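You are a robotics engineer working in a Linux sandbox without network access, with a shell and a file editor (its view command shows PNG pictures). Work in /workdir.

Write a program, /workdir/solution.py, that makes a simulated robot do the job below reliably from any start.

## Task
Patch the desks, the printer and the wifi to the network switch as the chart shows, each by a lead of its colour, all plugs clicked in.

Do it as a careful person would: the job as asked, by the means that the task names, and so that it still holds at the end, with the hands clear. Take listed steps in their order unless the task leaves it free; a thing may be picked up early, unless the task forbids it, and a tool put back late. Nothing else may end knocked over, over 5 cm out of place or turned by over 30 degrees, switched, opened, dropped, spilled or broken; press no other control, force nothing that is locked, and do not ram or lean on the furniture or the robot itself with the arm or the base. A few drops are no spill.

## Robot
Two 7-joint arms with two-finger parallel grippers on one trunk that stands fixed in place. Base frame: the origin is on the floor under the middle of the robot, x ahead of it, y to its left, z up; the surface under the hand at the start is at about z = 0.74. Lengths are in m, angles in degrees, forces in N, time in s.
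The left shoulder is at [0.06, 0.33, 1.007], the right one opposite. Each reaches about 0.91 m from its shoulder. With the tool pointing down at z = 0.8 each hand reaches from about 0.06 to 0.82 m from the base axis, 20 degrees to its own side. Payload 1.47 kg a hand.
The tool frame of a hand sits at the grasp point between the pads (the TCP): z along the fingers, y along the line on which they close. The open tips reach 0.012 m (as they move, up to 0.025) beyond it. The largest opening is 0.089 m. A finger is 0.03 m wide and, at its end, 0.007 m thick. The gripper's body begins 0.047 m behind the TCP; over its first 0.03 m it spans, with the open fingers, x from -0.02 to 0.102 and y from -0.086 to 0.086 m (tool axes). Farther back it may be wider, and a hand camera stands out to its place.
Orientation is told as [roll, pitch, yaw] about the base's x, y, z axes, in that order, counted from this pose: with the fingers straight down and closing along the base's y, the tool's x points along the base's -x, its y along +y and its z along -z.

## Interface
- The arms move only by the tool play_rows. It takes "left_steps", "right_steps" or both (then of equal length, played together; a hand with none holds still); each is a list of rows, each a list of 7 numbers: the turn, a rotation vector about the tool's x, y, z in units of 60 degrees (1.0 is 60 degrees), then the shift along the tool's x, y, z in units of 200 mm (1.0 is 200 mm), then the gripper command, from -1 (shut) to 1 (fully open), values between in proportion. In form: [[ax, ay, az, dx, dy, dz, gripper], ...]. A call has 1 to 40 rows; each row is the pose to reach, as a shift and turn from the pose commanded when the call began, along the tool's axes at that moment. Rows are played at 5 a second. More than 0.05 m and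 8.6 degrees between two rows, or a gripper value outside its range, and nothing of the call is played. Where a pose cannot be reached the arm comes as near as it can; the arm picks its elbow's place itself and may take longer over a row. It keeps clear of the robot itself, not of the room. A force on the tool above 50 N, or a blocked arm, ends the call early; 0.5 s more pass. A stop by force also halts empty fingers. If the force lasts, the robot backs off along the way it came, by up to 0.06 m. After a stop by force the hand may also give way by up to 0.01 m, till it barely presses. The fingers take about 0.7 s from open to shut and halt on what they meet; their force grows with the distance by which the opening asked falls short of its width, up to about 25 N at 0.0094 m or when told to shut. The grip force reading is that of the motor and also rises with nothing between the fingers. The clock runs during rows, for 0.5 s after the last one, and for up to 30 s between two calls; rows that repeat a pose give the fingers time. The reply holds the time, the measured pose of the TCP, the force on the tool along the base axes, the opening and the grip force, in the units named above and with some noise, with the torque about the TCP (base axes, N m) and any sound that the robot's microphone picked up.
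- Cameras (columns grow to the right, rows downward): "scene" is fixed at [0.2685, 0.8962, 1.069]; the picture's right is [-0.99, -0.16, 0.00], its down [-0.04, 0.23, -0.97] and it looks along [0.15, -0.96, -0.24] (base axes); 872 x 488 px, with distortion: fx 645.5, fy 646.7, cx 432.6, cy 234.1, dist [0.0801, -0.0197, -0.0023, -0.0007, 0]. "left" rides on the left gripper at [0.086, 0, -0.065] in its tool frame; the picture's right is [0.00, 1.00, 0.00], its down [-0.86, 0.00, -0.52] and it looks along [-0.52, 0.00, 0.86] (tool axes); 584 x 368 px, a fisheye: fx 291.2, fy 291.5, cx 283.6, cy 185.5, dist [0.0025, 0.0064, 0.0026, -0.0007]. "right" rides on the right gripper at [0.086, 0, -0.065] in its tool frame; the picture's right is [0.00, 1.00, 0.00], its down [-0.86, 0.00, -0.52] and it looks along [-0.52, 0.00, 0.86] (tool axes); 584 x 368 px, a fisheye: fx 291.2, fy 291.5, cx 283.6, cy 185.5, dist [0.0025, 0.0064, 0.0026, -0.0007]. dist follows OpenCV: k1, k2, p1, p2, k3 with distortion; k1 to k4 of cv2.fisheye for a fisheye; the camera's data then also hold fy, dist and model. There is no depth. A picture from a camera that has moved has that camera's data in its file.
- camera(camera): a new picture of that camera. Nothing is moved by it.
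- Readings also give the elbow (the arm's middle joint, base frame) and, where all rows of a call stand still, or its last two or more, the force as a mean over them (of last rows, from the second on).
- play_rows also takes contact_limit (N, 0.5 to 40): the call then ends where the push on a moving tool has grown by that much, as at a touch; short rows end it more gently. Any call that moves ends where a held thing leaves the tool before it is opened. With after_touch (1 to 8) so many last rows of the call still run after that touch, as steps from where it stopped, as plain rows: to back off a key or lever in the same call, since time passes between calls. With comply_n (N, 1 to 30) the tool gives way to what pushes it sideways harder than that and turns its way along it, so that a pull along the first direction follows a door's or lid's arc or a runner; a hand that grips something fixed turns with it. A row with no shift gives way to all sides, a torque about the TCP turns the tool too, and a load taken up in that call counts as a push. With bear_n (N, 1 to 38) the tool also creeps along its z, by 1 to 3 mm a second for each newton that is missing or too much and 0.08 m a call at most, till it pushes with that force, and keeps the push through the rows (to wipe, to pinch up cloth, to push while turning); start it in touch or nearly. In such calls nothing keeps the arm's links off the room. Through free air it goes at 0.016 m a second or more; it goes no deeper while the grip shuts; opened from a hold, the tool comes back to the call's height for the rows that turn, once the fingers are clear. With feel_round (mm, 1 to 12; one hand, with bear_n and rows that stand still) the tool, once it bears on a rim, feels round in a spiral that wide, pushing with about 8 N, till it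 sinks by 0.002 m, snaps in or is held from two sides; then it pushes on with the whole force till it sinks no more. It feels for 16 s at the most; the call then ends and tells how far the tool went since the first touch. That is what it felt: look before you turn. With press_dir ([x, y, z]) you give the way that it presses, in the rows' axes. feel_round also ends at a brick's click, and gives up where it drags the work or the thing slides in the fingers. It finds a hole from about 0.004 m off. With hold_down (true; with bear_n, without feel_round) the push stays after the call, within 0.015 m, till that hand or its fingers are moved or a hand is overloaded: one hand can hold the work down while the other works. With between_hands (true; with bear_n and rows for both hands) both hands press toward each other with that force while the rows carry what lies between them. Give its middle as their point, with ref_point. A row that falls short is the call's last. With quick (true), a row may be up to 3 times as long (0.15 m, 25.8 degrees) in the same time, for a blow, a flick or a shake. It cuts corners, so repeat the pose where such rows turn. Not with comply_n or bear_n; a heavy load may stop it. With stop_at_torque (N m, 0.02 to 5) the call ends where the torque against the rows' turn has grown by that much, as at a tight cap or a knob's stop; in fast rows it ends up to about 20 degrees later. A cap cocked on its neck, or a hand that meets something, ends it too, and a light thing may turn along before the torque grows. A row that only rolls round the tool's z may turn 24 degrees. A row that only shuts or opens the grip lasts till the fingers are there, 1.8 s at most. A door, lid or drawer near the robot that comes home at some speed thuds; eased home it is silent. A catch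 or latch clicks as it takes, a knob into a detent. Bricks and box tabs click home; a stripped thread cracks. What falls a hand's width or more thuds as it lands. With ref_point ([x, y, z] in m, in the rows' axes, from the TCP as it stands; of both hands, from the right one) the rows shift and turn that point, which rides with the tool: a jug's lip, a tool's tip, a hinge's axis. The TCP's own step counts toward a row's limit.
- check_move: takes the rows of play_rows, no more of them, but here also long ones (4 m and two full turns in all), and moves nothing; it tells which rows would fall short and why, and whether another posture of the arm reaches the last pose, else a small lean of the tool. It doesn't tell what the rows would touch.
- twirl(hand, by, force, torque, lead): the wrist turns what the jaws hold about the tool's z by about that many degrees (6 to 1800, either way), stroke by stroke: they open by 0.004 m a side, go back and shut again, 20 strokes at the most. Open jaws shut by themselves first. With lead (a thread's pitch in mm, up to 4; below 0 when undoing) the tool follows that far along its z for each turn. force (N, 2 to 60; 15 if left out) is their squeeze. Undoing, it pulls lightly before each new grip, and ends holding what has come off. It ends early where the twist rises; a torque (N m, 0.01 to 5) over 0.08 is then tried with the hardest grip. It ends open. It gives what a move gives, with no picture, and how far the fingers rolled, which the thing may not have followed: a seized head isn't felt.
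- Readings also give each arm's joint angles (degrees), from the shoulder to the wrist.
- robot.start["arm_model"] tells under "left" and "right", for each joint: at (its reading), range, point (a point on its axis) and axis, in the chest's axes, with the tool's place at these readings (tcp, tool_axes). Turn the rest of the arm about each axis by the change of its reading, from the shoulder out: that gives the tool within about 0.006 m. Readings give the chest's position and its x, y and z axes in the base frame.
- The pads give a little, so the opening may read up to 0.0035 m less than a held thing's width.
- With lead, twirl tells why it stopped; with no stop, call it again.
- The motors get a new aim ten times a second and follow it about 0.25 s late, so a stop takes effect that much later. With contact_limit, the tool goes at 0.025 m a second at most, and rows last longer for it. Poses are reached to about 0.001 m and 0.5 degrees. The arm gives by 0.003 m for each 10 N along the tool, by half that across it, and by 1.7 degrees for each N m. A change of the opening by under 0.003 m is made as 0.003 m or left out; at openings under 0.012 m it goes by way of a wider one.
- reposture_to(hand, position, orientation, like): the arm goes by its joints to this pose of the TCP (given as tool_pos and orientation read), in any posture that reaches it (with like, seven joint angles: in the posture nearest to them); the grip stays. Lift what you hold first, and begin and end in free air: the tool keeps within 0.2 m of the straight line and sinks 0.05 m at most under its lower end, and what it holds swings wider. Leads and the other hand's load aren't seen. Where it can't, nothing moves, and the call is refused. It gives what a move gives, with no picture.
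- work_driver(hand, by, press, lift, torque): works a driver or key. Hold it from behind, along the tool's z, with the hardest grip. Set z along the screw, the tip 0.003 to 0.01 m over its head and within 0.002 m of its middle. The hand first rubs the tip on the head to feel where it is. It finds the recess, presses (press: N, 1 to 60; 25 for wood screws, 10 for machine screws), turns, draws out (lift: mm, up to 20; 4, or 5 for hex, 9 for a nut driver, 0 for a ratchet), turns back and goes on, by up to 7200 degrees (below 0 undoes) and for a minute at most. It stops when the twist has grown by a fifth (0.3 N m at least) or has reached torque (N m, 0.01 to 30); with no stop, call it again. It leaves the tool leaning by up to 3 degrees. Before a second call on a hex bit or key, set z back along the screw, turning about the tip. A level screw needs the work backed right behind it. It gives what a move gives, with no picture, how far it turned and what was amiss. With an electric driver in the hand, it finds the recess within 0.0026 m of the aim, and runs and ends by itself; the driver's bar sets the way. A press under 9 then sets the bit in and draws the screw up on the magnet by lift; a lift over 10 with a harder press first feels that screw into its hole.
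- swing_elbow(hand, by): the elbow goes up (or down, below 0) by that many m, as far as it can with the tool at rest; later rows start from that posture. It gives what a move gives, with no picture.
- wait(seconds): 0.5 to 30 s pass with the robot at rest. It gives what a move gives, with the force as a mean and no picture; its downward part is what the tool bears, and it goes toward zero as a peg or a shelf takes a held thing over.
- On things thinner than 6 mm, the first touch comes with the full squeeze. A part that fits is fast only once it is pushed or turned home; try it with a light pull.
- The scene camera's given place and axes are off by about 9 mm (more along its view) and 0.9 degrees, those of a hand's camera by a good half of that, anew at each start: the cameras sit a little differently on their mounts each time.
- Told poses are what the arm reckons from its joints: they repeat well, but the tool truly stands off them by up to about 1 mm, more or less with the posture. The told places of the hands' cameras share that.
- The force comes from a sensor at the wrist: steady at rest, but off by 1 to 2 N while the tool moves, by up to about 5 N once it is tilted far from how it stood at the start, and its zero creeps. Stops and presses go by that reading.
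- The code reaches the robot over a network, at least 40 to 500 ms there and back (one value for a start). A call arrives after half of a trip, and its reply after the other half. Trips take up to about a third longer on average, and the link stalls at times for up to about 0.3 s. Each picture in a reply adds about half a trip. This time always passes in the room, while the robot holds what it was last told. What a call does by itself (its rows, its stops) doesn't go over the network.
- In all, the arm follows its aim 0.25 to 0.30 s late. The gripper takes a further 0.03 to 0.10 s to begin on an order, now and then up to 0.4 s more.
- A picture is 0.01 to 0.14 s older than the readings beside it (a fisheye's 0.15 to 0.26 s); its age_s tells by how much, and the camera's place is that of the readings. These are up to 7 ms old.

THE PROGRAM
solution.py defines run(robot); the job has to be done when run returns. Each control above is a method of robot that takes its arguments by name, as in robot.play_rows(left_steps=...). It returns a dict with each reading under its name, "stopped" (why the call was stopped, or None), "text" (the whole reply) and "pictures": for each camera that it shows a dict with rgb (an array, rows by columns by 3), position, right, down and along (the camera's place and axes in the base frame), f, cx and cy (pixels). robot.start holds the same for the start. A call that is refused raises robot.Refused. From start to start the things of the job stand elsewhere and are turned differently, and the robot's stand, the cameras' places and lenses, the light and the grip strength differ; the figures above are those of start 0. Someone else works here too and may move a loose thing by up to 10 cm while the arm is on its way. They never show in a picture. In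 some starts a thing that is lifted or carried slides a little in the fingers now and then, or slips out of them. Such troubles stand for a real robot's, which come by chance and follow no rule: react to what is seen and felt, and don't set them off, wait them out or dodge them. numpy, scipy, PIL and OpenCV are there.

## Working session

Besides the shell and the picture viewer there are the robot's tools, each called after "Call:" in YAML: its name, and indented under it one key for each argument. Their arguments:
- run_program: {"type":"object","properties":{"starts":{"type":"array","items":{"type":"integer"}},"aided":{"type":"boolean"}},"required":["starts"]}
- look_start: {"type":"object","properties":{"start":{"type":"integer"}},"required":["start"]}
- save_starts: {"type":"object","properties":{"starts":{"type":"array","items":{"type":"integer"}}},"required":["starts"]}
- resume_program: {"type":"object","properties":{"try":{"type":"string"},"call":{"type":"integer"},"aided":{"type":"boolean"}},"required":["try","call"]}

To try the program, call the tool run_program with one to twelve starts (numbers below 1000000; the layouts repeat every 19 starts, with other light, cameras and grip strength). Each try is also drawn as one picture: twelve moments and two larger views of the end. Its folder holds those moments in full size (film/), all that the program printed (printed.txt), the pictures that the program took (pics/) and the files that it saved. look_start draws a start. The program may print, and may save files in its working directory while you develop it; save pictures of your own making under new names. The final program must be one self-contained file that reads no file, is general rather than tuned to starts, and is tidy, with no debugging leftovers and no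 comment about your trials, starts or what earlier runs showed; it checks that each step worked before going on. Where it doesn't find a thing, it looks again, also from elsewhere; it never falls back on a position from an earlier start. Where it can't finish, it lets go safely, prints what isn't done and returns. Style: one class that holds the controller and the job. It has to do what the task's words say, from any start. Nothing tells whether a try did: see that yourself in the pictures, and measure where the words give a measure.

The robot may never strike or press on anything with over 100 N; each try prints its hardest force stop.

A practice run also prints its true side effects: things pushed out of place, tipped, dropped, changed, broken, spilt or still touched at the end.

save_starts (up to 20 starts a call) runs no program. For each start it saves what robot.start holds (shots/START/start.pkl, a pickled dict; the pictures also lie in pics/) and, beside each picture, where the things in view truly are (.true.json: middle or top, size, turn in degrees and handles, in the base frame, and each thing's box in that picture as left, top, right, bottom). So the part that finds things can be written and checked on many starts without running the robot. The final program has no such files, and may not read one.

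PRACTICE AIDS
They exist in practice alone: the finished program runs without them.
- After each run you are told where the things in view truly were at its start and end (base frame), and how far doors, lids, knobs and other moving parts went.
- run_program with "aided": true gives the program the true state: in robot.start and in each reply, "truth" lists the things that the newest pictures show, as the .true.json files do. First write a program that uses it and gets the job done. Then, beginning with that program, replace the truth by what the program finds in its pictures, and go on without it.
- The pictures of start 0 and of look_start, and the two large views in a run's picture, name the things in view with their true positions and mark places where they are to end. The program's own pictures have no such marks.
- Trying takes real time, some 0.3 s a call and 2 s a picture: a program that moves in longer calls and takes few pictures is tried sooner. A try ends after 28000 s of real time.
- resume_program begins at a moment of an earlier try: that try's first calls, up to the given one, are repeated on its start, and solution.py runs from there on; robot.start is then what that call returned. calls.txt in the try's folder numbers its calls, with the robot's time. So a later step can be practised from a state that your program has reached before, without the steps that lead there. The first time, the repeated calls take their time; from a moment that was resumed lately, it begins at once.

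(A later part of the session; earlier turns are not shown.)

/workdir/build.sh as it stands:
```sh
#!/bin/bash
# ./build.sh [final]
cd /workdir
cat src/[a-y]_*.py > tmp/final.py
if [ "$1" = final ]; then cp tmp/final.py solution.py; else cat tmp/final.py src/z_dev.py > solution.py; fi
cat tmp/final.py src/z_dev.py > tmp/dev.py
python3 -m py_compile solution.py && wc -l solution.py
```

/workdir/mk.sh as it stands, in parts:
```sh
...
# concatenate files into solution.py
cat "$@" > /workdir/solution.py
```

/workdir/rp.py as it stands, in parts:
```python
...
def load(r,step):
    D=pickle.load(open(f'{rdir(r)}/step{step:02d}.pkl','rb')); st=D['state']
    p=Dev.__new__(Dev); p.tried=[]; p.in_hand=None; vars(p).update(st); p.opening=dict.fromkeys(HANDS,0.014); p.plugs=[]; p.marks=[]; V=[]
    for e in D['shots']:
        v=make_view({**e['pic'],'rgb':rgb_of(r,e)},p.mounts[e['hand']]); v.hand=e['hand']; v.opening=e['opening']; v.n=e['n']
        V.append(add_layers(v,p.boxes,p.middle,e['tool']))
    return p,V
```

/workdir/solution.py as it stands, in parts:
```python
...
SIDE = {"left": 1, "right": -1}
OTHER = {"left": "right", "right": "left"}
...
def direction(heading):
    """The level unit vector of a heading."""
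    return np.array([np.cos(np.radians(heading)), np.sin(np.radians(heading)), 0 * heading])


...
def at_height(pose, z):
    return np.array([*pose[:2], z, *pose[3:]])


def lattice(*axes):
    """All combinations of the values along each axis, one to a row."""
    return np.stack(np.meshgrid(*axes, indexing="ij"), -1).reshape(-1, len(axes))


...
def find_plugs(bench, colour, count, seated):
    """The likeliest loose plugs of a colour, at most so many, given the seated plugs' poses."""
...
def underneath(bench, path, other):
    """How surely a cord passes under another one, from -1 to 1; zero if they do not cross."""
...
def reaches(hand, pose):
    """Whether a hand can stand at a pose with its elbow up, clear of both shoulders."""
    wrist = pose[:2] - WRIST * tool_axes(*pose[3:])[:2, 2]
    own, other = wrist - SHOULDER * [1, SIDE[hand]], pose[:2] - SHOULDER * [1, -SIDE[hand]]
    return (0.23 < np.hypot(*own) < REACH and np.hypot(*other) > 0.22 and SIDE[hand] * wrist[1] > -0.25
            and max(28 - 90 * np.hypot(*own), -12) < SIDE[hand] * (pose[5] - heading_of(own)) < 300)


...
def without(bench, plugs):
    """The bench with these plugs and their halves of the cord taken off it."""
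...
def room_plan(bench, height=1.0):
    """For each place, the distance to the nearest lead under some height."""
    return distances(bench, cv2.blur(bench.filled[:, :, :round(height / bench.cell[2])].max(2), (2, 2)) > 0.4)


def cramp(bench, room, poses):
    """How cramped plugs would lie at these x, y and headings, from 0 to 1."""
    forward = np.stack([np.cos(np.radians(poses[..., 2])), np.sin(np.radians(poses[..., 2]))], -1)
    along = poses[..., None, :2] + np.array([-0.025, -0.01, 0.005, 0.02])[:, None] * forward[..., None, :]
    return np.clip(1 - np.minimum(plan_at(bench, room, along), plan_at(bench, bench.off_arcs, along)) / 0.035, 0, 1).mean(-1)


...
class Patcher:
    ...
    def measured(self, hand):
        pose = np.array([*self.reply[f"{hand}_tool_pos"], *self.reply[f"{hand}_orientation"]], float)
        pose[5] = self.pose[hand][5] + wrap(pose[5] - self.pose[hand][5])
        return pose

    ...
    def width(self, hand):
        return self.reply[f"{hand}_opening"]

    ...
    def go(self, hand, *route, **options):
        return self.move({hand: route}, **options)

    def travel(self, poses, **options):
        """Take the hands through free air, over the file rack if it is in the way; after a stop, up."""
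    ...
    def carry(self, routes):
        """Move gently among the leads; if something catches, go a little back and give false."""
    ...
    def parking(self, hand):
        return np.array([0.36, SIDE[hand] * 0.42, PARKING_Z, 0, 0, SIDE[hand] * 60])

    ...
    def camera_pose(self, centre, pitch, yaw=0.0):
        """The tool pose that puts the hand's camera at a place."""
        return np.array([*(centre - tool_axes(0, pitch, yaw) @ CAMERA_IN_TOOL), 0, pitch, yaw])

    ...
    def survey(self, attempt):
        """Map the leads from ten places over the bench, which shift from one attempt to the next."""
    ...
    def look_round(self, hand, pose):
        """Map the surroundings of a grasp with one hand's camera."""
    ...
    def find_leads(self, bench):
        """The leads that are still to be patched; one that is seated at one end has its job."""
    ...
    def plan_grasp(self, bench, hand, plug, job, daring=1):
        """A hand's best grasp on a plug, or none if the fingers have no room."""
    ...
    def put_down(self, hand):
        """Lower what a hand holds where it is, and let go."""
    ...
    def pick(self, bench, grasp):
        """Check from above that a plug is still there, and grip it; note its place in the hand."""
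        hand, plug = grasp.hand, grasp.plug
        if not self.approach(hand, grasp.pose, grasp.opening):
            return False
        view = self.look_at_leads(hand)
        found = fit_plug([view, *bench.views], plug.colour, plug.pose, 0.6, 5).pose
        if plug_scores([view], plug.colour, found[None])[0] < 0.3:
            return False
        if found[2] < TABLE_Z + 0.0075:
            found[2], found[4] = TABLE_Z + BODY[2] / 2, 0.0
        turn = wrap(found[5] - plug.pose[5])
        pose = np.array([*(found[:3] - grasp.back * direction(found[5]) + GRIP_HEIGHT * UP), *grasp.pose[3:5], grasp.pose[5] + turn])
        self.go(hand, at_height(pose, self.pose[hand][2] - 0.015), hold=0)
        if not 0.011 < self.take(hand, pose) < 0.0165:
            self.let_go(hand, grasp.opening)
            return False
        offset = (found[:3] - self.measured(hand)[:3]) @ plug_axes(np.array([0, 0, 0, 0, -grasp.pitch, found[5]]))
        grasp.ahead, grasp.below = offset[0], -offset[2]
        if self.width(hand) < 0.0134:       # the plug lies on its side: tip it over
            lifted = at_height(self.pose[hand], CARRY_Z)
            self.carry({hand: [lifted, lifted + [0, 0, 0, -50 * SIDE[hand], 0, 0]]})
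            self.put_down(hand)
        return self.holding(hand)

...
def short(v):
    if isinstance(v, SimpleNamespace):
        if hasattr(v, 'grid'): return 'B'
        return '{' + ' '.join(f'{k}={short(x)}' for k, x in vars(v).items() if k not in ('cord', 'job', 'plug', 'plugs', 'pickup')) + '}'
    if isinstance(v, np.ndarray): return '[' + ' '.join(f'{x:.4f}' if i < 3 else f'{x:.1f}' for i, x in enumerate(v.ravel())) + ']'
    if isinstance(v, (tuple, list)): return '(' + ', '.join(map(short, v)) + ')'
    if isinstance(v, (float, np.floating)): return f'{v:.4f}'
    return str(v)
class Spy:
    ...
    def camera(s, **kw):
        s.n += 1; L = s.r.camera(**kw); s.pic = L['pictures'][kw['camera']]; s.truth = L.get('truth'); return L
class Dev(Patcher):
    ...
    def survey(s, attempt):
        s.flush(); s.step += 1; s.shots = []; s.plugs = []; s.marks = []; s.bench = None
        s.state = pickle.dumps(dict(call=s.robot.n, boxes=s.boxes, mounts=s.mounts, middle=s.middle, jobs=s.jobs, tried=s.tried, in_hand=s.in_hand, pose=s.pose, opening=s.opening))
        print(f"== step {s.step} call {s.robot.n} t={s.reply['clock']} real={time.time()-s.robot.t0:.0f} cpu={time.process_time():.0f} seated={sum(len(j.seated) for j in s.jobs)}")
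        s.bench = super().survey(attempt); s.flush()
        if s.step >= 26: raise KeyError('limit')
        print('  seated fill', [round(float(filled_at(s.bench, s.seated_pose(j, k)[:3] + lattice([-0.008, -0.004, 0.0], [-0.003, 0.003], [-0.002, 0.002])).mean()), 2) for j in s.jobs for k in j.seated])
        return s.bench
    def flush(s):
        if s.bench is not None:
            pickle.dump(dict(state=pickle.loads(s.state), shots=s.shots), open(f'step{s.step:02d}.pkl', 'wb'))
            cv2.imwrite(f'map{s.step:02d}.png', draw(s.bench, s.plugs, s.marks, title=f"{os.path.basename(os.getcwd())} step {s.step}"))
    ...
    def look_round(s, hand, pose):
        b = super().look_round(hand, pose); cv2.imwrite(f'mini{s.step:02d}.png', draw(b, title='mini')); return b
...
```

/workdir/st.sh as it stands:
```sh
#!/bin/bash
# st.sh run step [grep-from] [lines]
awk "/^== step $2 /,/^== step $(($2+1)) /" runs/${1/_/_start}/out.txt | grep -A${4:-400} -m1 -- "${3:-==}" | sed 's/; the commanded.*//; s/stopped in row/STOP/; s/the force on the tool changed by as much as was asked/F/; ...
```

```bash
cd /workdir
python3 - <<'E'
import json
t=json.load(open('/workdir/shots/3/pics/000_scene.true.json'))
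print(type(t), (t if isinstance(t,list) else t.get('things',t))[:3] if not isinstance(t,dict) or 'things' in t else list(t)[:5])
E
cat ed.py; cat rp.py; ./st.sh 020_27 18 "PATCH" 16
```

```text
<class 'dict'> [{'name': 'blue patch lead', 'centre': [0.462, 0.081, 0.743], 'corners': [[0.37, 0.089, 0.742], [0.373, 0.059, 0.742], [0.568, 0.073, 0.746], [0.563, 0.114, 0.746]], 'top_z': 0.746, 'box': [383, 281, 498, 329]}, {'name': 'blue plug', 'centre': [0.585, 0.116, 0.746], 'size': [0.014, 0.012, 0.047], 'yaw': -83.0, 'tilt': 90, 'foot_top_z': [0.74, 0.752], 'box': [359, 285, 385, 298]}, {'name': 'blue plug', 'centre': [0.589, 0.077, 0.746], 'size': [0.014, 0.012, 0.047], 'yaw': -80.0, 'tilt': 90, 'foot_top_z': [0.74, 0.752], 'box': [370, 273, 395, 286]}]
def sub(f, a, b):
    s=open(f).read(); assert s.count(a)==1, (f, a, s.count(a)); open(f,'w').write(s.replace(a,b))
def between(f, a, b, new):
    s=open(f).read(); i=s.index(a); j=s.index(b,i); open(f,'w').write(s[:i]+new+s[j:])
A,B,C,D,E,Z=['/workdir/src/'+n+'.py' for n in ('a_head','b_chart','c_leads','d_plan','e_job','z_dev')]
import subprocess; subprocess.run('cat /workdir/src/[a-z]_*.py > /workdir/tmp/dev.py',shell=True)
exec(open('/workdir/tmp/dev.py').read())
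import json,glob
def tile(ims,cols,name='/workdir/tmp/a.png'):
    H=max(i.shape[0] for i in ims); W=max(i.shape[1] for i in ims)
    ims=[np.pad(i,((0,H+2-i.shape[0]),(0,W+2-i.shape[1]),(0,0)),constant_values=90) for i in ims]
    while len(ims)%cols: ims.append(ims[0]*0)
    cv2.imwrite(name,np.vstack([np.hstack(ims[k:k+cols]) for k in range(0,len(ims),cols)]))
def rdir(r): return '/workdir/runs/'+(r if 'start' in r else r.replace('_','_start'))
def pics(r,hand): return sorted(glob.glob(f'{rdir(r)}/pics/*_{hand}.png'))
def rdpic(f):
    d=json.load(open(f[:-3]+'json')); d['rgb']=cv2.imread(f)[:,:,::-1]; return d
def rgb_of(r,e):
    if 'png' in e: return cv2.imdecode(e['png'],1)
    for f in pics(r,e['hand']):
        if np.allclose(json.load(open(f[:-3]+'json'))['position'],e['pic']['position'],atol=6e-5) and abs(json.load(open(f[:-3]+'json'))['age_s']-e['pic']['age_s'])<1e-3: return rdpic(f)['rgb']
def load(r,step):
    D=pickle.load(open(f'{rdir(r)}/step{step:02d}.pkl','rb')); st=D['state']
    p=Dev.__new__(Dev); p.tried=[]; p.in_hand=None; vars(p).update(st); p.opening=dict.fromkeys(HANDS,0.014); p.plugs=[]; p.marks=[]; V=[]
    for e in D['shots']:
        v=make_view({**e['pic'],'rgb':rgb_of(r,e)},p.mounts[e['hand']]); v.hand=e['hand']; v.opening=e['opening']; v.n=e['n']
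        V.append(add_layers(v,p.boxes,p.middle,e['tool']))
    return p,V
PATCH blue {'panel': 2,'switch': 4} {grasps=({hand=right flip=0 pose=[0.3063 0.0256 0.7693 0.0 0.0 -16.1] opening=0.0280 back=0.0085 pitch=0 cost=0.0393},{hand=left flip=0 pose=[0.2805 -0.0176 0.7692 0.0 0.0 -49.3] opening=0.0280 
> pick B {hand=right flip=0 pose=[0.3063 0.0256 0.7693 0.0 0.0 -16.1] opening=0.0280 back=0.0085 pitch=0 cost=0.0393} {colour=0 pose=[0.3145 0.0232 0.7458 0.0 -0.8 -16.1] score=0.7280}
#847 t=1511.7 l n=6 p=[0.3594,0.4199,1.0603] o=[-0.3,-0.2,60.0] F=[0.5,0.4,-0.1] w=0.0144
#847 t=1511.7 r n=6 p=[0.3071,0.0246,0.9002] o=[0.0,0.2,-15.9] F=[0.1,0.3,0.2] w=0.0283
#848 t=1514.0 r n=4 p=[0.3053,0.0263,0.8453] o=[0.2,-0.2,-15.9] F=[0.3,0.3,0.3] w=0.0283
#850 t=1515.5 r n=1 p=[0.3068,0.025,0.8303] o=[-0.1,-0.1,-17.5] F=[0.0,-0.1,0.3] w=0.0283
> take right [0.3069 0.0256 0.7695 0.0 0.0 -17.3] 
#851 t=1519.5 r n=16 cl=3 p=[0.3073,0.0259,0.7693] o=[-0.1,-0.1,-17.5] F=[0.2,0.1,0.3] w=0.0283
#852 t=1520.9 r n=1 p=[0.3073,0.0261,0.7694] o=[-0.1,-0.1,-17.5] F=[0.0,0.1,0.2] w=0.0144
< take 0.0144
< pick True
#853 t=1523.5 r n=3 cl=4 p=[0.2966,0.0306,0.816] o=[-0.2,0.3,-16.0] F=[0.2,0.3,0.1] w=0.0 STOP 3 (right hand): the held thing left the tool
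#854 t=1524.9 r n=3 p=[0.3011,0.0288,0.7963] o=[-0.1,0.3,-16.4] F=[0.2,0.4,0.1] w=0.0
#855 t=1526.0 l n=2 p=[0.3604,0.42,1.0603] o=[0.1,0.1,60.0] F=[0.2,0.2,0.1] w=0.0144
> put_down right 
#856 t=1527.2 r n=1 p=[0.3012,0.0287,0.7963] o=[-0.1,0.2,-16.4] F=[0.3,0.6,0.3] w=0.01
#857 t=1528.7 r n=1 cl=4 p=[0.3005,0.0286,0.8141] o=[-0.1,0.2,-16.4] F=[0.2,0.3,-0.1] w=0.01
```

```bash
cd /workdir && cat > tmp/exp3.py <<'E'

class Exp(Dev):
    def tr(s, tag, hand):
        L = s.robot.r.camera(camera='scene'); T = L.get('truth') or []
        T = T['things'] if isinstance(T, dict) else T
        P = [t for t in T if t['name'] == 'blue plug']; m = s.measured(hand)
        print('TR', tag, 't', s.reply['clock'], short(m), *[f"| {t['centre']} y{t.get('yaw')} t{t.get('tilt')} z{t.get('foot_top_z')}" for t in P if s.mine(t)])
    def mine(s, t): return all(np.linalg.norm(np.array(t['centre']) - o) > 0.004 for o in s.others)
    def patch(s):
        bench = s.survey(0); leads = s.find_leads(bench); job = s.jobs[0]
        opts = []
        for l in leads:
            if l.colour: continue
            under = sum(max(underneath(bench, l.cord, o.cord), 0) for o in leads if o is not l)
            for h, p in l.plugs.items():
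                g = s.plan_grasp(bench, h, p, job)
                if g: opts.append((g.cost + 3 * under + abs(p.pose[1] - 0.05), len(opts), l, g))
        _, _, lead, grasp = min(opts)
        s.others = [p.pose[:3] + 0.0005 for l in leads if l.colour == 0 and l is not lead for p in l.plugs.values()]
        if not s.pick(bench, grasp): return
        room = room_plan(without(bench, lead.plugs.values())); bend = lead.bend
        for rep, (hd, D, zE) in enumerate(((90, 0.33, 0.96), (60, 0.35, 0.93), (90, 0.36, 0.93), (60, 0.31, 0.98))):
            hand = grasp.hand; taker = OTHER[hand]; side = SIDE[hand]; heading = -side * hd; yaw = heading + side * 180
            spots = lattice(s.middle[0] + np.arange(-0.29, -0.08, 0.01), np.arange(-0.3, 0.4, 0.01), [heading])
            ok = [reaches(taker, np.array([x, y, 0.77, 0, 0, h])) and abs((y - D / 2 * direction(h)[1])) < 0.12 and x - D * direction(h)[0] > 0.27 and x < 0.5 for x, y, h in spots]
            spots = spots[ok]; spot = spots[cramp(bench, room, spots).argmin()]; d = direction(heading)
            print('SPOT', rep, hand, 'flip', grasp.flip, spot, 'D', D, 'zE', zE, 'cramp', cramp(bench, room, spot))
            p = s.pose[hand]
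            s.carry({hand: [at_height(p, 0.86)]})
            if rep == 0: s.carry({hand: [np.array([*(0.5 * p[:2] + 0.5 * bend), 1.0, 0, 0, p[5]])]})
            top = np.array([*(spot[:2] - 0.08 * d[:2]), 1.25, 0, 0, yaw])
            s.go(hand, np.array([*(0.5 * s.pose[hand][:2] + 0.5 * top[:2]), 1.25, 0, 0, s.pose[hand][5]]), step=0.02)
            s.tr('up', hand); s.go(hand, top, step=0.02); s.tr('top', hand)
            s.go(hand, top, hold=3); s.tr('top2', hand); s.go(hand, top, hold=8); s.tr('top3', hand)
            if rep < 2:
                s.travel({taker: s.camera_pose(np.array([0.42, top[1] - side * 0.33, 1.0]), -55, side * 0 - side * 0) * [1,1,1,1,1,1]}) if 0 else None
            end = np.array([*(spot[:2] - D * d[:2]), zE, 0, 0, yaw]); touch = at_height(top, 1.19)
            for k, q in enumerate(np.linspace(touch, end, 6)):
                s.go(hand, q, step=0.015, hold=1); s.tr(f'lay{k}', hand)
            near = s.look_round(taker, np.array([*spot[:2], 0.77, 0, 0, heading]))
            plugs = [q for q in find_plugs(near, 0, 3, []) if all(np.linalg.norm(q.pose[:3] - o) > 0.01 for o in s.others)]
            plug = min(plugs, key=lambda q: np.linalg.norm(q.pose[:2] - spot[:2]), default=None)
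            print('LANDED', plug and short(plug.pose - [*spot[:2], 0.74, 0, 0, heading]), plug and plug.score)
            s.step += 1; s.flush()
            g2 = plug and s.plan_grasp(near, taker, plug, job, daring=5)
            if not (g2 and s.pick(near, g2)):
                print('FAILED'); s.travel({taker: s.parking(taker)}); continue
            s.carry({hand: [at_height(end, 0.80)]}); s.put_down(hand); s.travel({hand: s.parking(hand)}); grasp = g2
        s.put_down(grasp.hand)
Dev = Exp
E
./build.sh >/dev/null; python3 - <<'E'
s=open('/workdir/solution.py').read()
e=open('/workdir/tmp/exp3.py').read()
# no tipping in the experiment: report and go on
s=s.replace("if self.width(hand) < 0.0134:       # the plug lies on its side: tip it over","if False:")
open('/workdir/solution.py','w').write(s+e)
E
python3 -m py_compile solution.py
```

```text
(no output)
```

Call:
run_program:
  starts: [0,3,5,8]
  aided: true

```text
start 0: the program ran to its end; ended at 365 s after 227 calls; force stops 0; side effects: none; picture: runs/021_start0/film.png
truly, at the start (base frame, m): blue patch lead middle [0.292, 0.064, 0.743]; blue plug middle [0.411, 0.107, 0.746], turned -79.0 degrees; blue plug middle [0.419, 0.068, 0.746], turned -79.0 degrees; blue patch lead middle [0.31, -0.146, 0.743]; blue plug middle [0.432, -0.162, 0.746], turned -107.0 degrees; blue plug middle [0.434, -0.178, 0.746], turned -100.0 degrees; blue patch lead middle [0.338, 0.355, 0.743]; blue plug middle [0.463, 0.361, 0.746], turned -94.0 degrees; blue plug middle [0.463, 0.343, 0.746], turned -88.0 degrees; green patch lead middle [0.34, 0.0, 0.748]; green plug middle [0.457, -0.039, 0.747], turned 77.0 degrees; green plug middle [0.435, -0.078, 0.746], turned 45.0 degrees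; green patch lead middle [0.399, 0.152, 0.743]; green plug middle [0.524, 0.135, 0.746], turned -104.0 degrees; green plug middle [0.514, 0.096, 0.746], turned -104.0 degrees; green patch lead middle [0.463, -0.289, 0.743]
truly, at the end (base frame, m): blue patch lead middle [0.372, -0.064, 0.748]; blue plug middle [0.441, 0.091, 0.746], turned 142.0 degrees; blue plug middle [0.253, -0.199, 0.746], turned -37.0 degrees; blue patch lead middle [0.31, -0.146, 0.743]; blue plug middle [0.432, -0.162, 0.746], turned -107.0 degrees; blue plug middle [0.434, -0.178, 0.746], turned -99.0 degrees; blue patch lead middle [0.338, 0.355, 0.743]; blue plug middle [0.463, 0.361, 0.746], turned -94.0 degrees; blue plug middle [0.463, 0.343, 0.746], turned -88.0 degrees; green patch lead middle [0.342, -0.009, 0.745]; green plug middle [0.463, -0.03, 0.748], turned 86.0 degrees; green plug middle [0.459, -0.051, 0.746], turned 64.0 degrees; green patch lead middle [0.4, 0.153, 0.743]; green plug middle [0.524, 0.135, 0.746], turned -104.0 degrees; green plug middle [0.515, 0.096, 0.746], turned -106.0 degrees; green patch lead middle [0.463, -0.289, 0.743]
END steps=4 seated=0 t=364.7 real=918 cpu=17

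start 3: the program ran to its end; ended at 287 s after 208 calls; force stops 0; side effects: none; picture: runs/021_start3/film.png
truly, at the start (base frame, m): blue patch lead middle [0.462, 0.081, 0.743]; blue plug middle [0.585, 0.116, 0.746], turned -83.0 degrees; blue plug middle [0.589, 0.077, 0.746], turned -80.0 degrees; blue patch lead middle [0.463, -0.17, 0.743]; blue plug middle [0.587, -0.141, 0.746], turned -86.0 degrees; blue plug middle [0.59, -0.181, 0.746], turned -86.0 degrees; blue patch lead middle [0.387, 0.311, 0.743]; blue plug middle [0.493, 0.382, 0.746], turned -65.0 degrees; blue plug middle [0.51, 0.345, 0.746], turned -65.0 degrees; green patch lead middle [0.442, -0.04, 0.744]; green plug middle [0.562, -0.061, 0.746], turned -110.0 degrees; green plug middle [0.56, -0.098, 0.746], turned -110.0 degrees; green patch lead middle [0.459, 0.185, 0.743]; green plug middle [0.586, 0.195, 0.746], turned -95.0 degrees; green plug middle [0.582, 0.155, 0.746], turned -93.0 degrees; green patch lead middle [0.528, -0.219, 0.743]
truly, at the end (base frame, m): blue patch lead middle [0.465, 0.079, 0.743]; blue plug middle [0.587, 0.117, 0.746], turned -83.0 degrees; blue plug middle [0.592, 0.077, 0.746], turned -81.0 degrees; blue patch lead middle [0.347, -0.052, 0.698]; blue plug middle [0.312, -0.012, 0.526], turned 17.0 degrees; blue plug middle [0.438, -0.151, 0.747], turned -167.0 degrees; blue patch lead middle [0.387, 0.311, 0.743]; blue plug middle [0.493, 0.382, 0.746], turned -65.0 degrees; blue plug middle [0.51, 0.345, 0.746], turned -65.0 degrees; green patch lead middle [0.451, -0.067, 0.744]; green plug middle [0.571, -0.056, 0.746], turned -99.0 degrees; green plug middle [0.58, -0.095, 0.746], turned -96.0 degrees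; green patch lead middle [0.459, 0.185, 0.743]; green plug middle [0.586, 0.195, 0.746], turned -97.0 degrees; green plug middle [0.581, 0.155, 0.746], turned -92.0 degrees; green patch lead middle [0.528, -0.22, 0.743]
END steps=4 seated=0 t=286.6 real=775 cpu=17

start 5: the program ran to its end; ended at 324 s after 226 calls; force stops 0; side effects: none; picture: runs/021_start5/film.png
truly, at the start (base frame, m): blue patch lead middle [0.444, 0.12, 0.744]; blue plug middle [0.566, 0.164, 0.746], turned -79.0 degrees; blue plug middle [0.568, 0.125, 0.746], turned -78.0 degrees; blue patch lead middle [0.447, -0.102, 0.743]; blue plug middle [0.572, -0.078, 0.746], turned -88.0 degrees; blue plug middle [0.573, -0.118, 0.746], turned -88.0 degrees; blue patch lead middle [0.394, 0.454, 0.743]; blue plug middle [0.507, 0.397, 0.746], turned -125.0 degrees; blue plug middle [0.484, 0.364, 0.746], turned -126.0 degrees; green patch lead middle [0.458, -0.006, 0.743]; green plug middle [0.584, 0.007, 0.746], turned -94.0 degrees; green plug middle [0.582, -0.033, 0.746], turned -94.0 degrees; green patch lead middle [0.442, 0.235, 0.743]; green plug middle [0.569, 0.242, 0.746], turned -96.0 degrees; green plug middle [0.565, 0.202, 0.746], turned -96.0 degrees; green patch lead middle [0.503, -0.204, 0.743]
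truly, at the end (base frame, m): blue patch lead middle [0.444, 0.121, 0.744]; blue plug middle [0.566, 0.163, 0.746], turned -79.0 degrees; blue plug middle [0.568, 0.125, 0.746], turned -77.0 degrees; blue patch lead middle [0.323, 0.041, 0.687]; blue plug middle [0.42, 0.175, 0.75], turned 98.0 degrees; blue plug middle [0.286, -0.015, 0.512], turned -130.0 degrees; blue patch lead middle [0.394, 0.454, 0.743]; blue plug middle [0.507, 0.397, 0.746], turned -125.0 degrees; blue plug middle [0.484, 0.364, 0.746], turned -126.0 degrees; green patch lead middle [0.458, -0.006, 0.743]; green plug middle [0.584, 0.007, 0.746], turned -94.0 degrees; green plug middle [0.582, -0.033, 0.746], turned -94.0 degrees; green patch lead middle [0.442, 0.235, 0.743]; green plug middle [0.569, 0.242, 0.746], turned -96.0 degrees; green plug middle [0.565, 0.202, 0.746], turned -96.0 degrees; green patch lead middle [0.502, -0.204, 0.743]
END steps=4 seated=0 t=323.9 real=839 cpu=17

start 8: the program ran to its end; ended at 345 s after 228 calls; force stops 0; side effects: none; picture: runs/021_start8/film.png
truly, at the start (base frame, m): blue patch lead middle [0.291, 0.147, 0.743]; blue plug middle [0.415, 0.181, 0.746], turned -83.0 degrees; blue plug middle [0.416, 0.126, 0.746], turned -90.0 degrees; blue patch lead middle [0.449, -0.272, 0.743]; blue plug middle [0.553, -0.199, 0.746], turned -64.0 degrees; blue plug middle [0.57, -0.235, 0.746], turned -64.0 degrees; blue patch lead middle [0.377, 0.349, 0.743]; blue plug middle [0.486, 0.414, 0.746], turned -68.0 degrees; blue plug middle [0.501, 0.377, 0.746], turned -68.0 degrees; green patch lead middle [0.311, 0.017, 0.747]; green plug middle [0.435, -0.017, 0.747], turned -114.0 degrees; green plug middle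 [0.414, -0.056, 0.747], turned -116.0 degrees; green patch lead middle [0.365, 0.128, 0.744]; green plug middle [0.488, 0.161, 0.746], turned -81.0 degrees; green plug middle [0.491, 0.122, 0.746], turned -85.0 degrees; green patch lead middle [0.307, -0.151, 0.743]
truly, at the end (base frame, m): blue patch lead middle [0.289, 0.149, 0.743]; blue plug middle [0.413, 0.178, 0.746], turned -88.0 degrees; blue plug middle [0.415, 0.126, 0.746], turned -90.0 degrees; blue patch lead middle [0.449, -0.272, 0.743]; blue plug middle [0.553, -0.199, 0.746], turned -64.0 degrees; blue plug middle [0.57, -0.235, 0.746], turned -64.0 degrees; blue patch lead middle [0.357, 0.07, 0.755]; blue plug middle [0.465, 0.206, 0.749], turned -30.0 degrees; blue plug middle [0.299, -0.093, 0.751], turned 137.0 degrees; green patch lead middle [0.31, 0.021, 0.746]; green plug middle [0.432, -0.012, 0.747], turned -118.0 degrees; green plug middle [0.414, -0.056, 0.747], turned -117.0 degrees; green patch lead middle [0.365, 0.124, 0.744]; green plug middle [0.488, 0.161, 0.746], turned -81.0 degrees; green plug middle [0.49, 0.123, 0.746], turned -79.0 degrees; green patch lead middle [0.307, -0.15, 0.743]
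END steps=4 seated=0 t=345.1 real=947 cpu=17
```

```bash
cd /workdir && for s in 0 8; do echo "### $s"; grep -h "^TR\|^SPOT\|^LANDED\|FAILED\|< take\|Error\|out of reach" runs/021_start$s/out.txt | grep -v "top2" | sed 's/, /,/g; s/0\.0 0\.0 //; s/\(0\.[0-9][0-9][0-9]\)[0-9]/\1/g; s/ z\[[^]]*\]//g; s/\.0 t/ t/g; s/^ *#.*out of reach.*/OOR/' | cut -c1-170; done
```

```text
### 0
  < take 0.014
SPOT 0 right flip 0 [ 0.278  0.24  90.   ] D 0.33 zE 0.96 cramp 0.0
TR up t 79.6 [0.292 0.105 1.2498 0.0 0.1 10.4] | [0.233,0.141,0.852] y66 t15 | [0.305,0.108,1.226] y-80 t93 | [0.463,0.343,0.746] y-88 t90
OOR
TR top t 81.9 [0.287 0.121 1.2483 0.3 0.1 -20.3] | [0.217,0.163,0.844] y46 t6 | [0.299,0.117,1.225] y-110 t93 | [0.463,0.343,0.746] y-88 t90
OOR
OOR
TR top3 t 85.0 [0.284 0.127 1.2455 0.5 0.1 -35.9] | [0.227,0.194,0.842] y30 t6 | [0.294,0.12,1.222] y-126 t93 | [0.463,0.343,0.746] y-88 t90
TR lay0 t 87.7 [0.277 0.159 1.1901 0.0 -0.1 -90.0] | [0.283,0.232,0.785] y-28 t7 | [0.278,0.147,1.166] y-180 t94 | [0.463,0.343,0.746] y-88 t90
TR lay1 t 90.1 [0.278 0.110 1.1438 -90.0] | [0.303,0.232,0.764] y-29 t9 | [0.278,0.097,1.12] y-180 t94 | [0.463,0.343,0.746] y-88 t90
TR lay2 t 92.3 [0.277 0.060 1.0981 -90.0] | [0.3,0.227,0.763] y-31 t22 | [0.278,0.048,1.074] y-180 t93 | [0.463,0.343,0.746] y-88 t90
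TR lay3 t 94.7 [0.277 0.009 1.0516 0.0 -0.1 -90.0] | [0.31,0.223,0.758] y8 t55 | [0.278,-0.003,1.028] y-180 t94 | [0.463,0.343,0.746] y-88 t90
TR lay4 t 97.0 [0.278 -0.040 1.0059 -90.0] | [0.318,0.219,0.751] y36 t76 | [0.279,-0.052,0.982] y-180 t95 | [0.463,0.343,0.746] y-88 t90
TR lay5 t 99.3 [0.277 -0.089 0.960 0.0 -0.1 -90.0] | [0.319,0.215,0.749] y73 t83 | [0.277,-0.102,0.936] y-180 t95 | [0.463,0.343,0.746] y-88 t90
LANDED [0.038 -0.027 0.010 0.0 -1.2 -16.7] 0.681460071747316
  < take 0.012
SPOT 1 left flip 0 [  0.458  -0.13  -60.   ] D 0.35 zE 0.93 cramp 0.1832271
TR up t 150.7 [0.365 0.072 1.2503 73.3] | [0.369,0.083,1.226] y71 t83 | [0.33,-0.043,0.846] y72 t9 | [0.463,0.343,0.746] y-88 t90
OOR
TR top t 153.2 [0.406 -0.033 1.2492 0.0 0.1 110.3] | [0.403,-0.023,1.225] y108 t83 | [0.525,-0.203,0.878] y121 t28 | [0.463,0.343,0.746] y-88 t90
OOR
OOR
TR top3 t 155.9 [0.407 -0.035 1.2477 0.0 0.1 111.3] | [0.404,-0.025,1.223] y110 t83 | [0.468,-0.158,0.847] y114 t13 | [0.463,0.343,0.746] y-88 t90
TR lay0 t 158.2 [0.418 -0.060 1.1900 0.3 0.0 120.4] | [0.413,-0.051,1.165] y116 t83 | [0.476,-0.169,0.786] y118 t9 | [0.463,0.343,0.746] y-88 t90
TR lay1 t 160.6 [0.391 -0.013 1.1379 -0.2 0.1 119.9] | [0.386,-0.004,1.113] y119 t83 | [0.478,-0.164,0.764] y118 t25 | [0.463,0.343,0.746] y-88 t90
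TR lay2 t 163.0 [0.364 0.032 1.0863 -0.2 0.1 119.8] | [0.359,0.042,1.062] y119 t83 | [0.473,-0.156,0.76] y118 t49 | [0.463,0.343,0.746] y-88 t90
TR lay3 t 165.5 [0.336 0.079 1.0340 0.3 -0.2 119.9] | [0.331,0.089,1.01] y115 t83 | [0.471,-0.151,0.754] y116 t67 | [0.463,0.343,0.746] y-88 t90
TR lay4 t 167.9 [0.310 0.126 0.982 -0.1 -0.1 120.3] | [0.305,0.135,0.957] y120 t83 | [0.464,-0.137,0.749] y123 t80 | [0.463,0.343,0.746] y-88 t90
TR lay5 t 170.4 [0.283 0.173 0.929 -0.2 0.0 119.8] | [0.278,0.182,0.905] y119 t83 | [0.455,-0.121,0.749] y124 t83 | [0.463,0.343,0.746] y-88 t90
LANDED [-0.005 0.010 0.005 0.0 -0.4 2.1] 0.743225089593508
  < take 0.000
FAILED
SPOT 2 left flip 0 [  0.278  -0.25  -90.   ] D 0.36 zE 0.93 cramp 0.0
TR up t 210.8 [0.280 0.001 1.2505 -0.2 0.0 119.8] | [0.275,0.01,1.226] y120 t83 | [0.349,-0.098,0.853] y123 t10 | [0.463,0.343,0.746] y-88 t90
OOR
TR top t 213.5 [0.278 -0.122 1.2491 0.0 0.1 98.3] | [0.277,-0.112,1.224] y97 t83 | [0.319,-0.2,0.846] y109 t8 | [0.463,0.343,0.746] y-88 t90
OOR
OOR
TR top3 t 216.3 [0.277 -0.124 1.2482 0.0 0.2 97.8] | [0.276,-0.114,1.223] y97 t83 | [0.301,-0.237,0.85] y101 t9 | [0.463,0.343,0.746] y-88 t90
TR lay0 t 218.7 [0.278 -0.169 1.1895 0.1 -0.1 90.1] | [0.278,-0.159,1.165] y88 t83 | [0.291,-0.275,0.789] y95 t8 | [0.463,0.343,0.746] y-88 t90
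TR lay1 t 221.2 [0.277 -0.113 1.1380 0.1 -0.2 90.2] | [0.278,-0.103,1.113] y88 t83 | [0.284,-0.278,0.764] y92 t22 | [0.463,0.343,0.746] y-88 t90
TR lay2 t 223.9 [0.278 -0.058 1.0862 -0.1 0.3 89.7] | [0.279,-0.048,1.061] y89 t83 | [0.284,-0.268,0.76] y93 t47 | [0.463,0.343,0.746] y-88 t90
TR lay3 t 226.4 [0.277 -0.001 1.0339 0.0 -0.3 90.1] | [0.278,0.009,1.009] y89 t83 | [0.284,-0.262,0.754] y95 t67 | [0.463,0.343,0.746] y-88 t90
TR lay4 t 229.0 [0.278 0.053 0.981 -0.1 0.1 90.1] | [0.278,0.064,0.957] y90 t83 | [0.285,-0.243,0.749] y94 t81 | [0.463,0.343,0.746] y-88 t90
TR lay5 t 231.5 [0.277 0.109 0.930 -0.1 0.2 90.1] | [0.278,0.12,0.905] y90 t83 | [0.284,-0.22,0.748] y94 t88 | [0.463,0.343,0.746] y-88 t90
LANDED [0.005 0.032 0.006 0.0 2.9 1.2] 0.714050294003922
  < take 0.012
SPOT 3 right flip 0 [ 0.428  0.08  60.   ] D 0.31 zE 0.98 cramp 0.3025897
TR up t 281.2 [0.335 -0.099 1.2496 -0.2 0.0 -89.4] | [0.334,0.019,0.875] y92 t6 | [0.335,-0.109,1.227] y96 t89 | [0.463,0.343,0.746] y-88 t90
TR top t 284.0 [0.388 0.011 1.2497 0.3 0.0 -120.1] | [0.413,0.079,0.87] y66 t16 | [0.383,0.002,1.228] y47 t89 | [0.463,0.343,0.746] y-88 t90
TR top3 t 288.9 [0.388 0.010 1.2497 -0.4 0.0 -120.1] | [0.442,0.101,0.872] y61 t8 | [0.383,0.002,1.228] y75 t89 | [0.463,0.343,0.746] y-88 t90
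TR lay0 t 291.0 [0.387 0.010 1.1903 0.2 -0.2 -120.1] | [0.446,0.104,0.814] y62 t7 | [0.383,0.001,1.168] y48 t89 | [0.463,0.343,0.746] y-88 t90
TR lay1 t 293.4 [0.365 -0.029 1.1471 0.2 -0.3 -120.1] | [0.433,0.081,0.775] y62 t3 | [0.36,-0.038,1.125] y48 t89 | [0.463,0.343,0.746] y-88 t90
TR lay2 t 295.7 [0.341 -0.068 1.1058 -0.1 0.1 -120.1] | [0.427,0.07,0.763] y61 t0 | [0.337,-0.077,1.084] y63 t89 | [0.463,0.343,0.746] y-88 t90
TR lay3 t 298.0 [0.319 -0.109 1.0644 -0.1 0.1 -120.1] | [0.425,0.067,0.764] y61 t7 | [0.314,-0.118,1.042] y63 t89 | [0.463,0.343,0.746] y-88 t90
TR lay4 t 300.4 [0.296 -0.149 1.0219 -0.1 0.2 -119.6] | [0.42,0.058,0.763] y61 t32 | [0.291,-0.158,1.0] y64 t88 | [0.463,0.343,0.746] y-88 t90
TR lay5 t 302.7 [0.272 -0.187 0.979 0.3 -0.2 -120.1] | [0.419,0.055,0.757] y62 t56 | [0.268,-0.196,0.958] y48 t89 | [0.463,0.343,0.746] y-88 t90
LANDED [-0.010 -0.024 0.010 0.0 -8.1 6.4] 0.693345724668267
  < take 0.012
### 8
  < take 0.014
SPOT 0 left flip 0 [  0.278  -0.25   -90.    ] D 0.33 zE 0.96 cramp 0.0
TR up t 78.4 [0.329 0.098 1.2505 -0.1 0.0 21.9] | [0.339,0.103,1.227] y-68 t90 | [0.249,-0.024,0.871] y134 t21
OOR
TR top t 81.7 [0.288 -0.117 1.2488 -0.1 0.1 77.0] | [0.291,-0.107,1.225] y-13 t90 | [0.306,-0.261,0.862] y-177 t14
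OOR
OOR
TR top3 t 84.1 [0.286 -0.120 1.2482 -0.2 0.1 78.2] | [0.289,-0.11,1.224] y-12 t90 | [0.298,-0.221,0.851] y-168 t9
TR lay0 t 86.4 [0.278 -0.170 1.1891 -0.1 -0.1 89.7] | [0.278,-0.16,1.165] y-1 t90 | [0.309,-0.241,0.792] y-149 t11
TR lay1 t 88.5 [0.278 -0.119 1.1438 -0.1 -0.1 90.2] | [0.279,-0.109,1.12] y0 t90 | [0.312,-0.242,0.764] y-154 t11
TR lay2 t 90.6 [0.278 -0.070 1.0982 0.2 0.1 90.2] | [0.278,-0.06,1.075] y0 t90 | [0.309,-0.237,0.763] y-150 t23
TR lay3 t 92.7 [0.278 -0.019 1.0520 -0.1 -0.2 89.7] | [0.279,-0.009,1.028] y-1 t90 | [0.312,-0.23,0.759] y-175 t51
TR lay4 t 94.8 [0.278 0.029 1.0056 -0.1 -0.1 90.1] | [0.279,0.04,0.982] y0 t90 | [0.321,-0.226,0.752] y160 t74
TR lay5 t 96.9 [0.278 0.080 0.959 0.3 0.2 90.1] | [0.279,0.091,0.936] y0 t90 | [0.321,-0.217,0.748] y108 t84
LANDED [0.041 0.036 0.009 0.0 0.6 16.0] 0.661149682050913
  < take 0.012
SPOT 1 right flip 0 [ 0.458  0.2    60.    ] D 0.35 zE 0.93 cramp 0.2858802
TR up t 143.3 [0.369 -0.037 1.2502 0.0 0.1 -74.2] | [0.33,0.084,0.847] y109 t9 | [0.372,-0.048,1.226] y109 t84
OOR
TR top t 145.4 [0.392 0.046 1.2484 0.1 -0.1 -97.0] | [0.372,0.138,0.839] y97 t4 | [0.391,0.035,1.224] y85 t85
OOR
OOR
TR top3 t 147.8 [0.393 0.050 1.2462 0.1 -0.1 -98.5] | [0.402,0.167,0.84] y86 t8 | [0.391,0.039,1.222] y83 t85
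OOR
TR lay0 t 149.3 [0.399 0.072 1.2288 0.0 0.4 -104.7] | [0.418,0.184,0.822] y81 t7 | [0.396,0.061,1.204] y78 t84
TR lay1 t 151.8 [0.391 0.083 1.1381 0.4 0.1 -119.9] | [0.435,0.203,0.764] y82 t15 | [0.385,0.074,1.114] y59 t85
TR lay2 t 154.1 [0.365 0.036 1.0858 -0.4 -0.4 -119.8] | [0.438,0.22,0.76] y99 t48 | [0.359,0.027,1.062] y67 t85
TR lay3 t 156.2 [0.337 -0.009 1.0342 -0.2 0.1 -120.3] | [0.438,0.22,0.76] y99 t48 | [0.331,-0.019,1.01] y64 t85
TR lay4 t 158.5 [0.311 -0.055 0.981 0.5 0.1 -119.8] | [0.437,0.208,0.75] y64 t80 | [0.306,-0.066,0.957] y58 t84
TR lay5 t 160.8 [0.283 -0.103 0.929 -0.2 0.0 -120.1] | [0.437,0.207,0.75] y72 t79 | [0.278,-0.113,0.905] y64 t85
LANDED [-0.024 0.004 0.012 0.0 2.4 0.9] 0.708780941486991
  < take 0.012
SPOT 2 left flip 0 [  0.278  -0.25   -90.    ] D 0.36 zE 0.93 cramp 0.0
TR up t 209.2 [0.354 0.013 1.2503 0.1 -0.1 61.5] | [0.36,0.024,1.225] y60 t79 | [0.296,-0.078,0.866] y19 t6
OOR
TR top t 211.7 [0.300 -0.113 1.2489 -0.1 0.4 81.4] | [0.302,-0.102,1.224] y81 t79 | [0.281,-0.173,0.86] y33 t15
OOR
OOR
TR top3 t 213.8 [0.298 -0.117 1.2477 -0.2 0.5 81.9] | [0.3,-0.105,1.222] y82 t79 | [0.277,-0.214,0.861] y40 t7
TR lay0 t 216.1 [0.278 -0.170 1.1899 -0.1 -0.2 90.1] | [0.279,-0.158,1.165] y90 t79 | [0.271,-0.259,0.801] y46 t9
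TR lay1 t 218.4 [0.278 -0.113 1.1374 0.0 0.3 90.1] | [0.279,-0.102,1.112] y89 t79 | [0.269,-0.256,0.764] y47 t2
TR lay2 t 220.7 [0.278 -0.057 1.0870 0.0 0.2 90.1] | [0.279,-0.046,1.062] y89 t79 | [0.269,-0.251,0.764] y35 t11
TR lay3 t 223.0 [0.279 -0.001 1.0339 -0.1 -0.5 90.0] | [0.279,0.011,1.009] y89 t80 | [0.271,-0.241,0.762] y25 t37
TR lay4 t 225.3 [0.278 0.053 0.982 0.1 0.0 89.9] | [0.279,0.066,0.957] y89 t79 | [0.274,-0.233,0.757] y32 t60
TR lay5 t 227.6 [0.278 0.109 0.929 0.1 0.0 89.9] | [0.279,0.122,0.905] y89 t79 | [0.274,-0.215,0.751] y40 t78
LANDED [-0.004 0.037 0.010 0.0 0.9 -8.5] 0.712724738138698
  < take 0.012
SPOT 3 right flip 0 [ 0.458  0.2    60.    ] D 0.31 zE 0.98 cramp 0.2858802
TR up t 272.1 [0.346 -0.036 1.2493 0.2 0.1 -99.2] | [0.351,0.072,0.88] y56 t10 | [0.344,-0.048,1.228] y83 t82
OOR
TR top t 274.2 [0.384 0.052 1.2495 -110.2] | [0.391,0.117,0.876] y46 t20 | [0.381,0.041,1.228] y73 t82
OOR
OOR
TR top3 t 276.4 [0.385 0.054 1.2480 0.0 0.1 -110.7] | [0.412,0.145,0.877] y43 t13 | [0.381,0.044,1.226] y72 t82
OOR
TR lay0 t 277.6 [0.391 0.069 1.2339 -112.7] | [0.42,0.156,0.862] y41 t14 | [0.387,0.059,1.212] y70 t82
TR lay1 t 279.9 [0.395 0.090 1.1476 0.0 -0.2 -120.0] | [0.439,0.181,0.777] y34 t12 | [0.389,0.081,1.126] y62 t82
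TR lay2 t 282.2 [0.373 0.050 1.1056 -0.2 0.4 -119.9] | [0.442,0.181,0.773] y29 t12 | [0.367,0.041,1.084] y64 t81
TR lay3 t 284.3 [0.350 0.011 1.0643 -0.2 -0.1 -120.3] | [0.448,0.181,0.764] y22 t7 | [0.344,0.002,1.043] y63 t82
TR lay4 t 286.4 [0.326 -0.029 1.0215 0.3 -0.2 -119.7] | [0.45,0.177,0.76] y1 t39 | [0.321,-0.039,1.001] y60 t82
TR lay5 t 288.5 [0.303 -0.068 0.980 -0.2 0.0 -120.2] | [0.446,0.172,0.757] y-3 t57 | [0.298,-0.078,0.959] y63 t82
LANDED [-0.013 -0.028 0.011 0.0 -2.0 21.0] 0.787407366372483
  < take 0.014
```

```bash
cd /workdir && ls runs/021_start0/pics | grep scene | grep png | head -30 | tr '\n' ' '; python3 - <<'E'
import glob,cv2,numpy as np
ims=[]
for s in (0,8):
    fs=sorted(glob.glob(f'/workdir/runs/021_start{s}/pics/*scene.png'))
    fs=[f for f in fs if '000_' not in f]
    for k in (3,4,6,9): ims.append(cv2.imread(fs[k]))
cv2.imwrite('/workdir/tmp/a.png',cv2.resize(np.vstack([np.hstack(ims[k:k+2]) for k in range(0,8,2)]),None,fx=0.8,fy=0.8,interpolation=cv2.INTER_AREA))
E
```

```text
000_scene.png 062_scene.png 064_scene.png 066_scene.png 068_scene.png 070_scene.png 072_scene.png 074_scene.png 076_scene.png 078_scene.png 080_scene.png 112_scene.png 114_scene.png 116_scene.png 118_scene.png 120_scene.png 122_scene.png 124_scene.png 126_scene.png 128_scene.png 130_scene.png 154_scene.png 156_scene.png 158_scene.png 160_scene.png 162_scene.png 164_scene.png 166_scene.png 168_scene.png 170_scene.png 
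```

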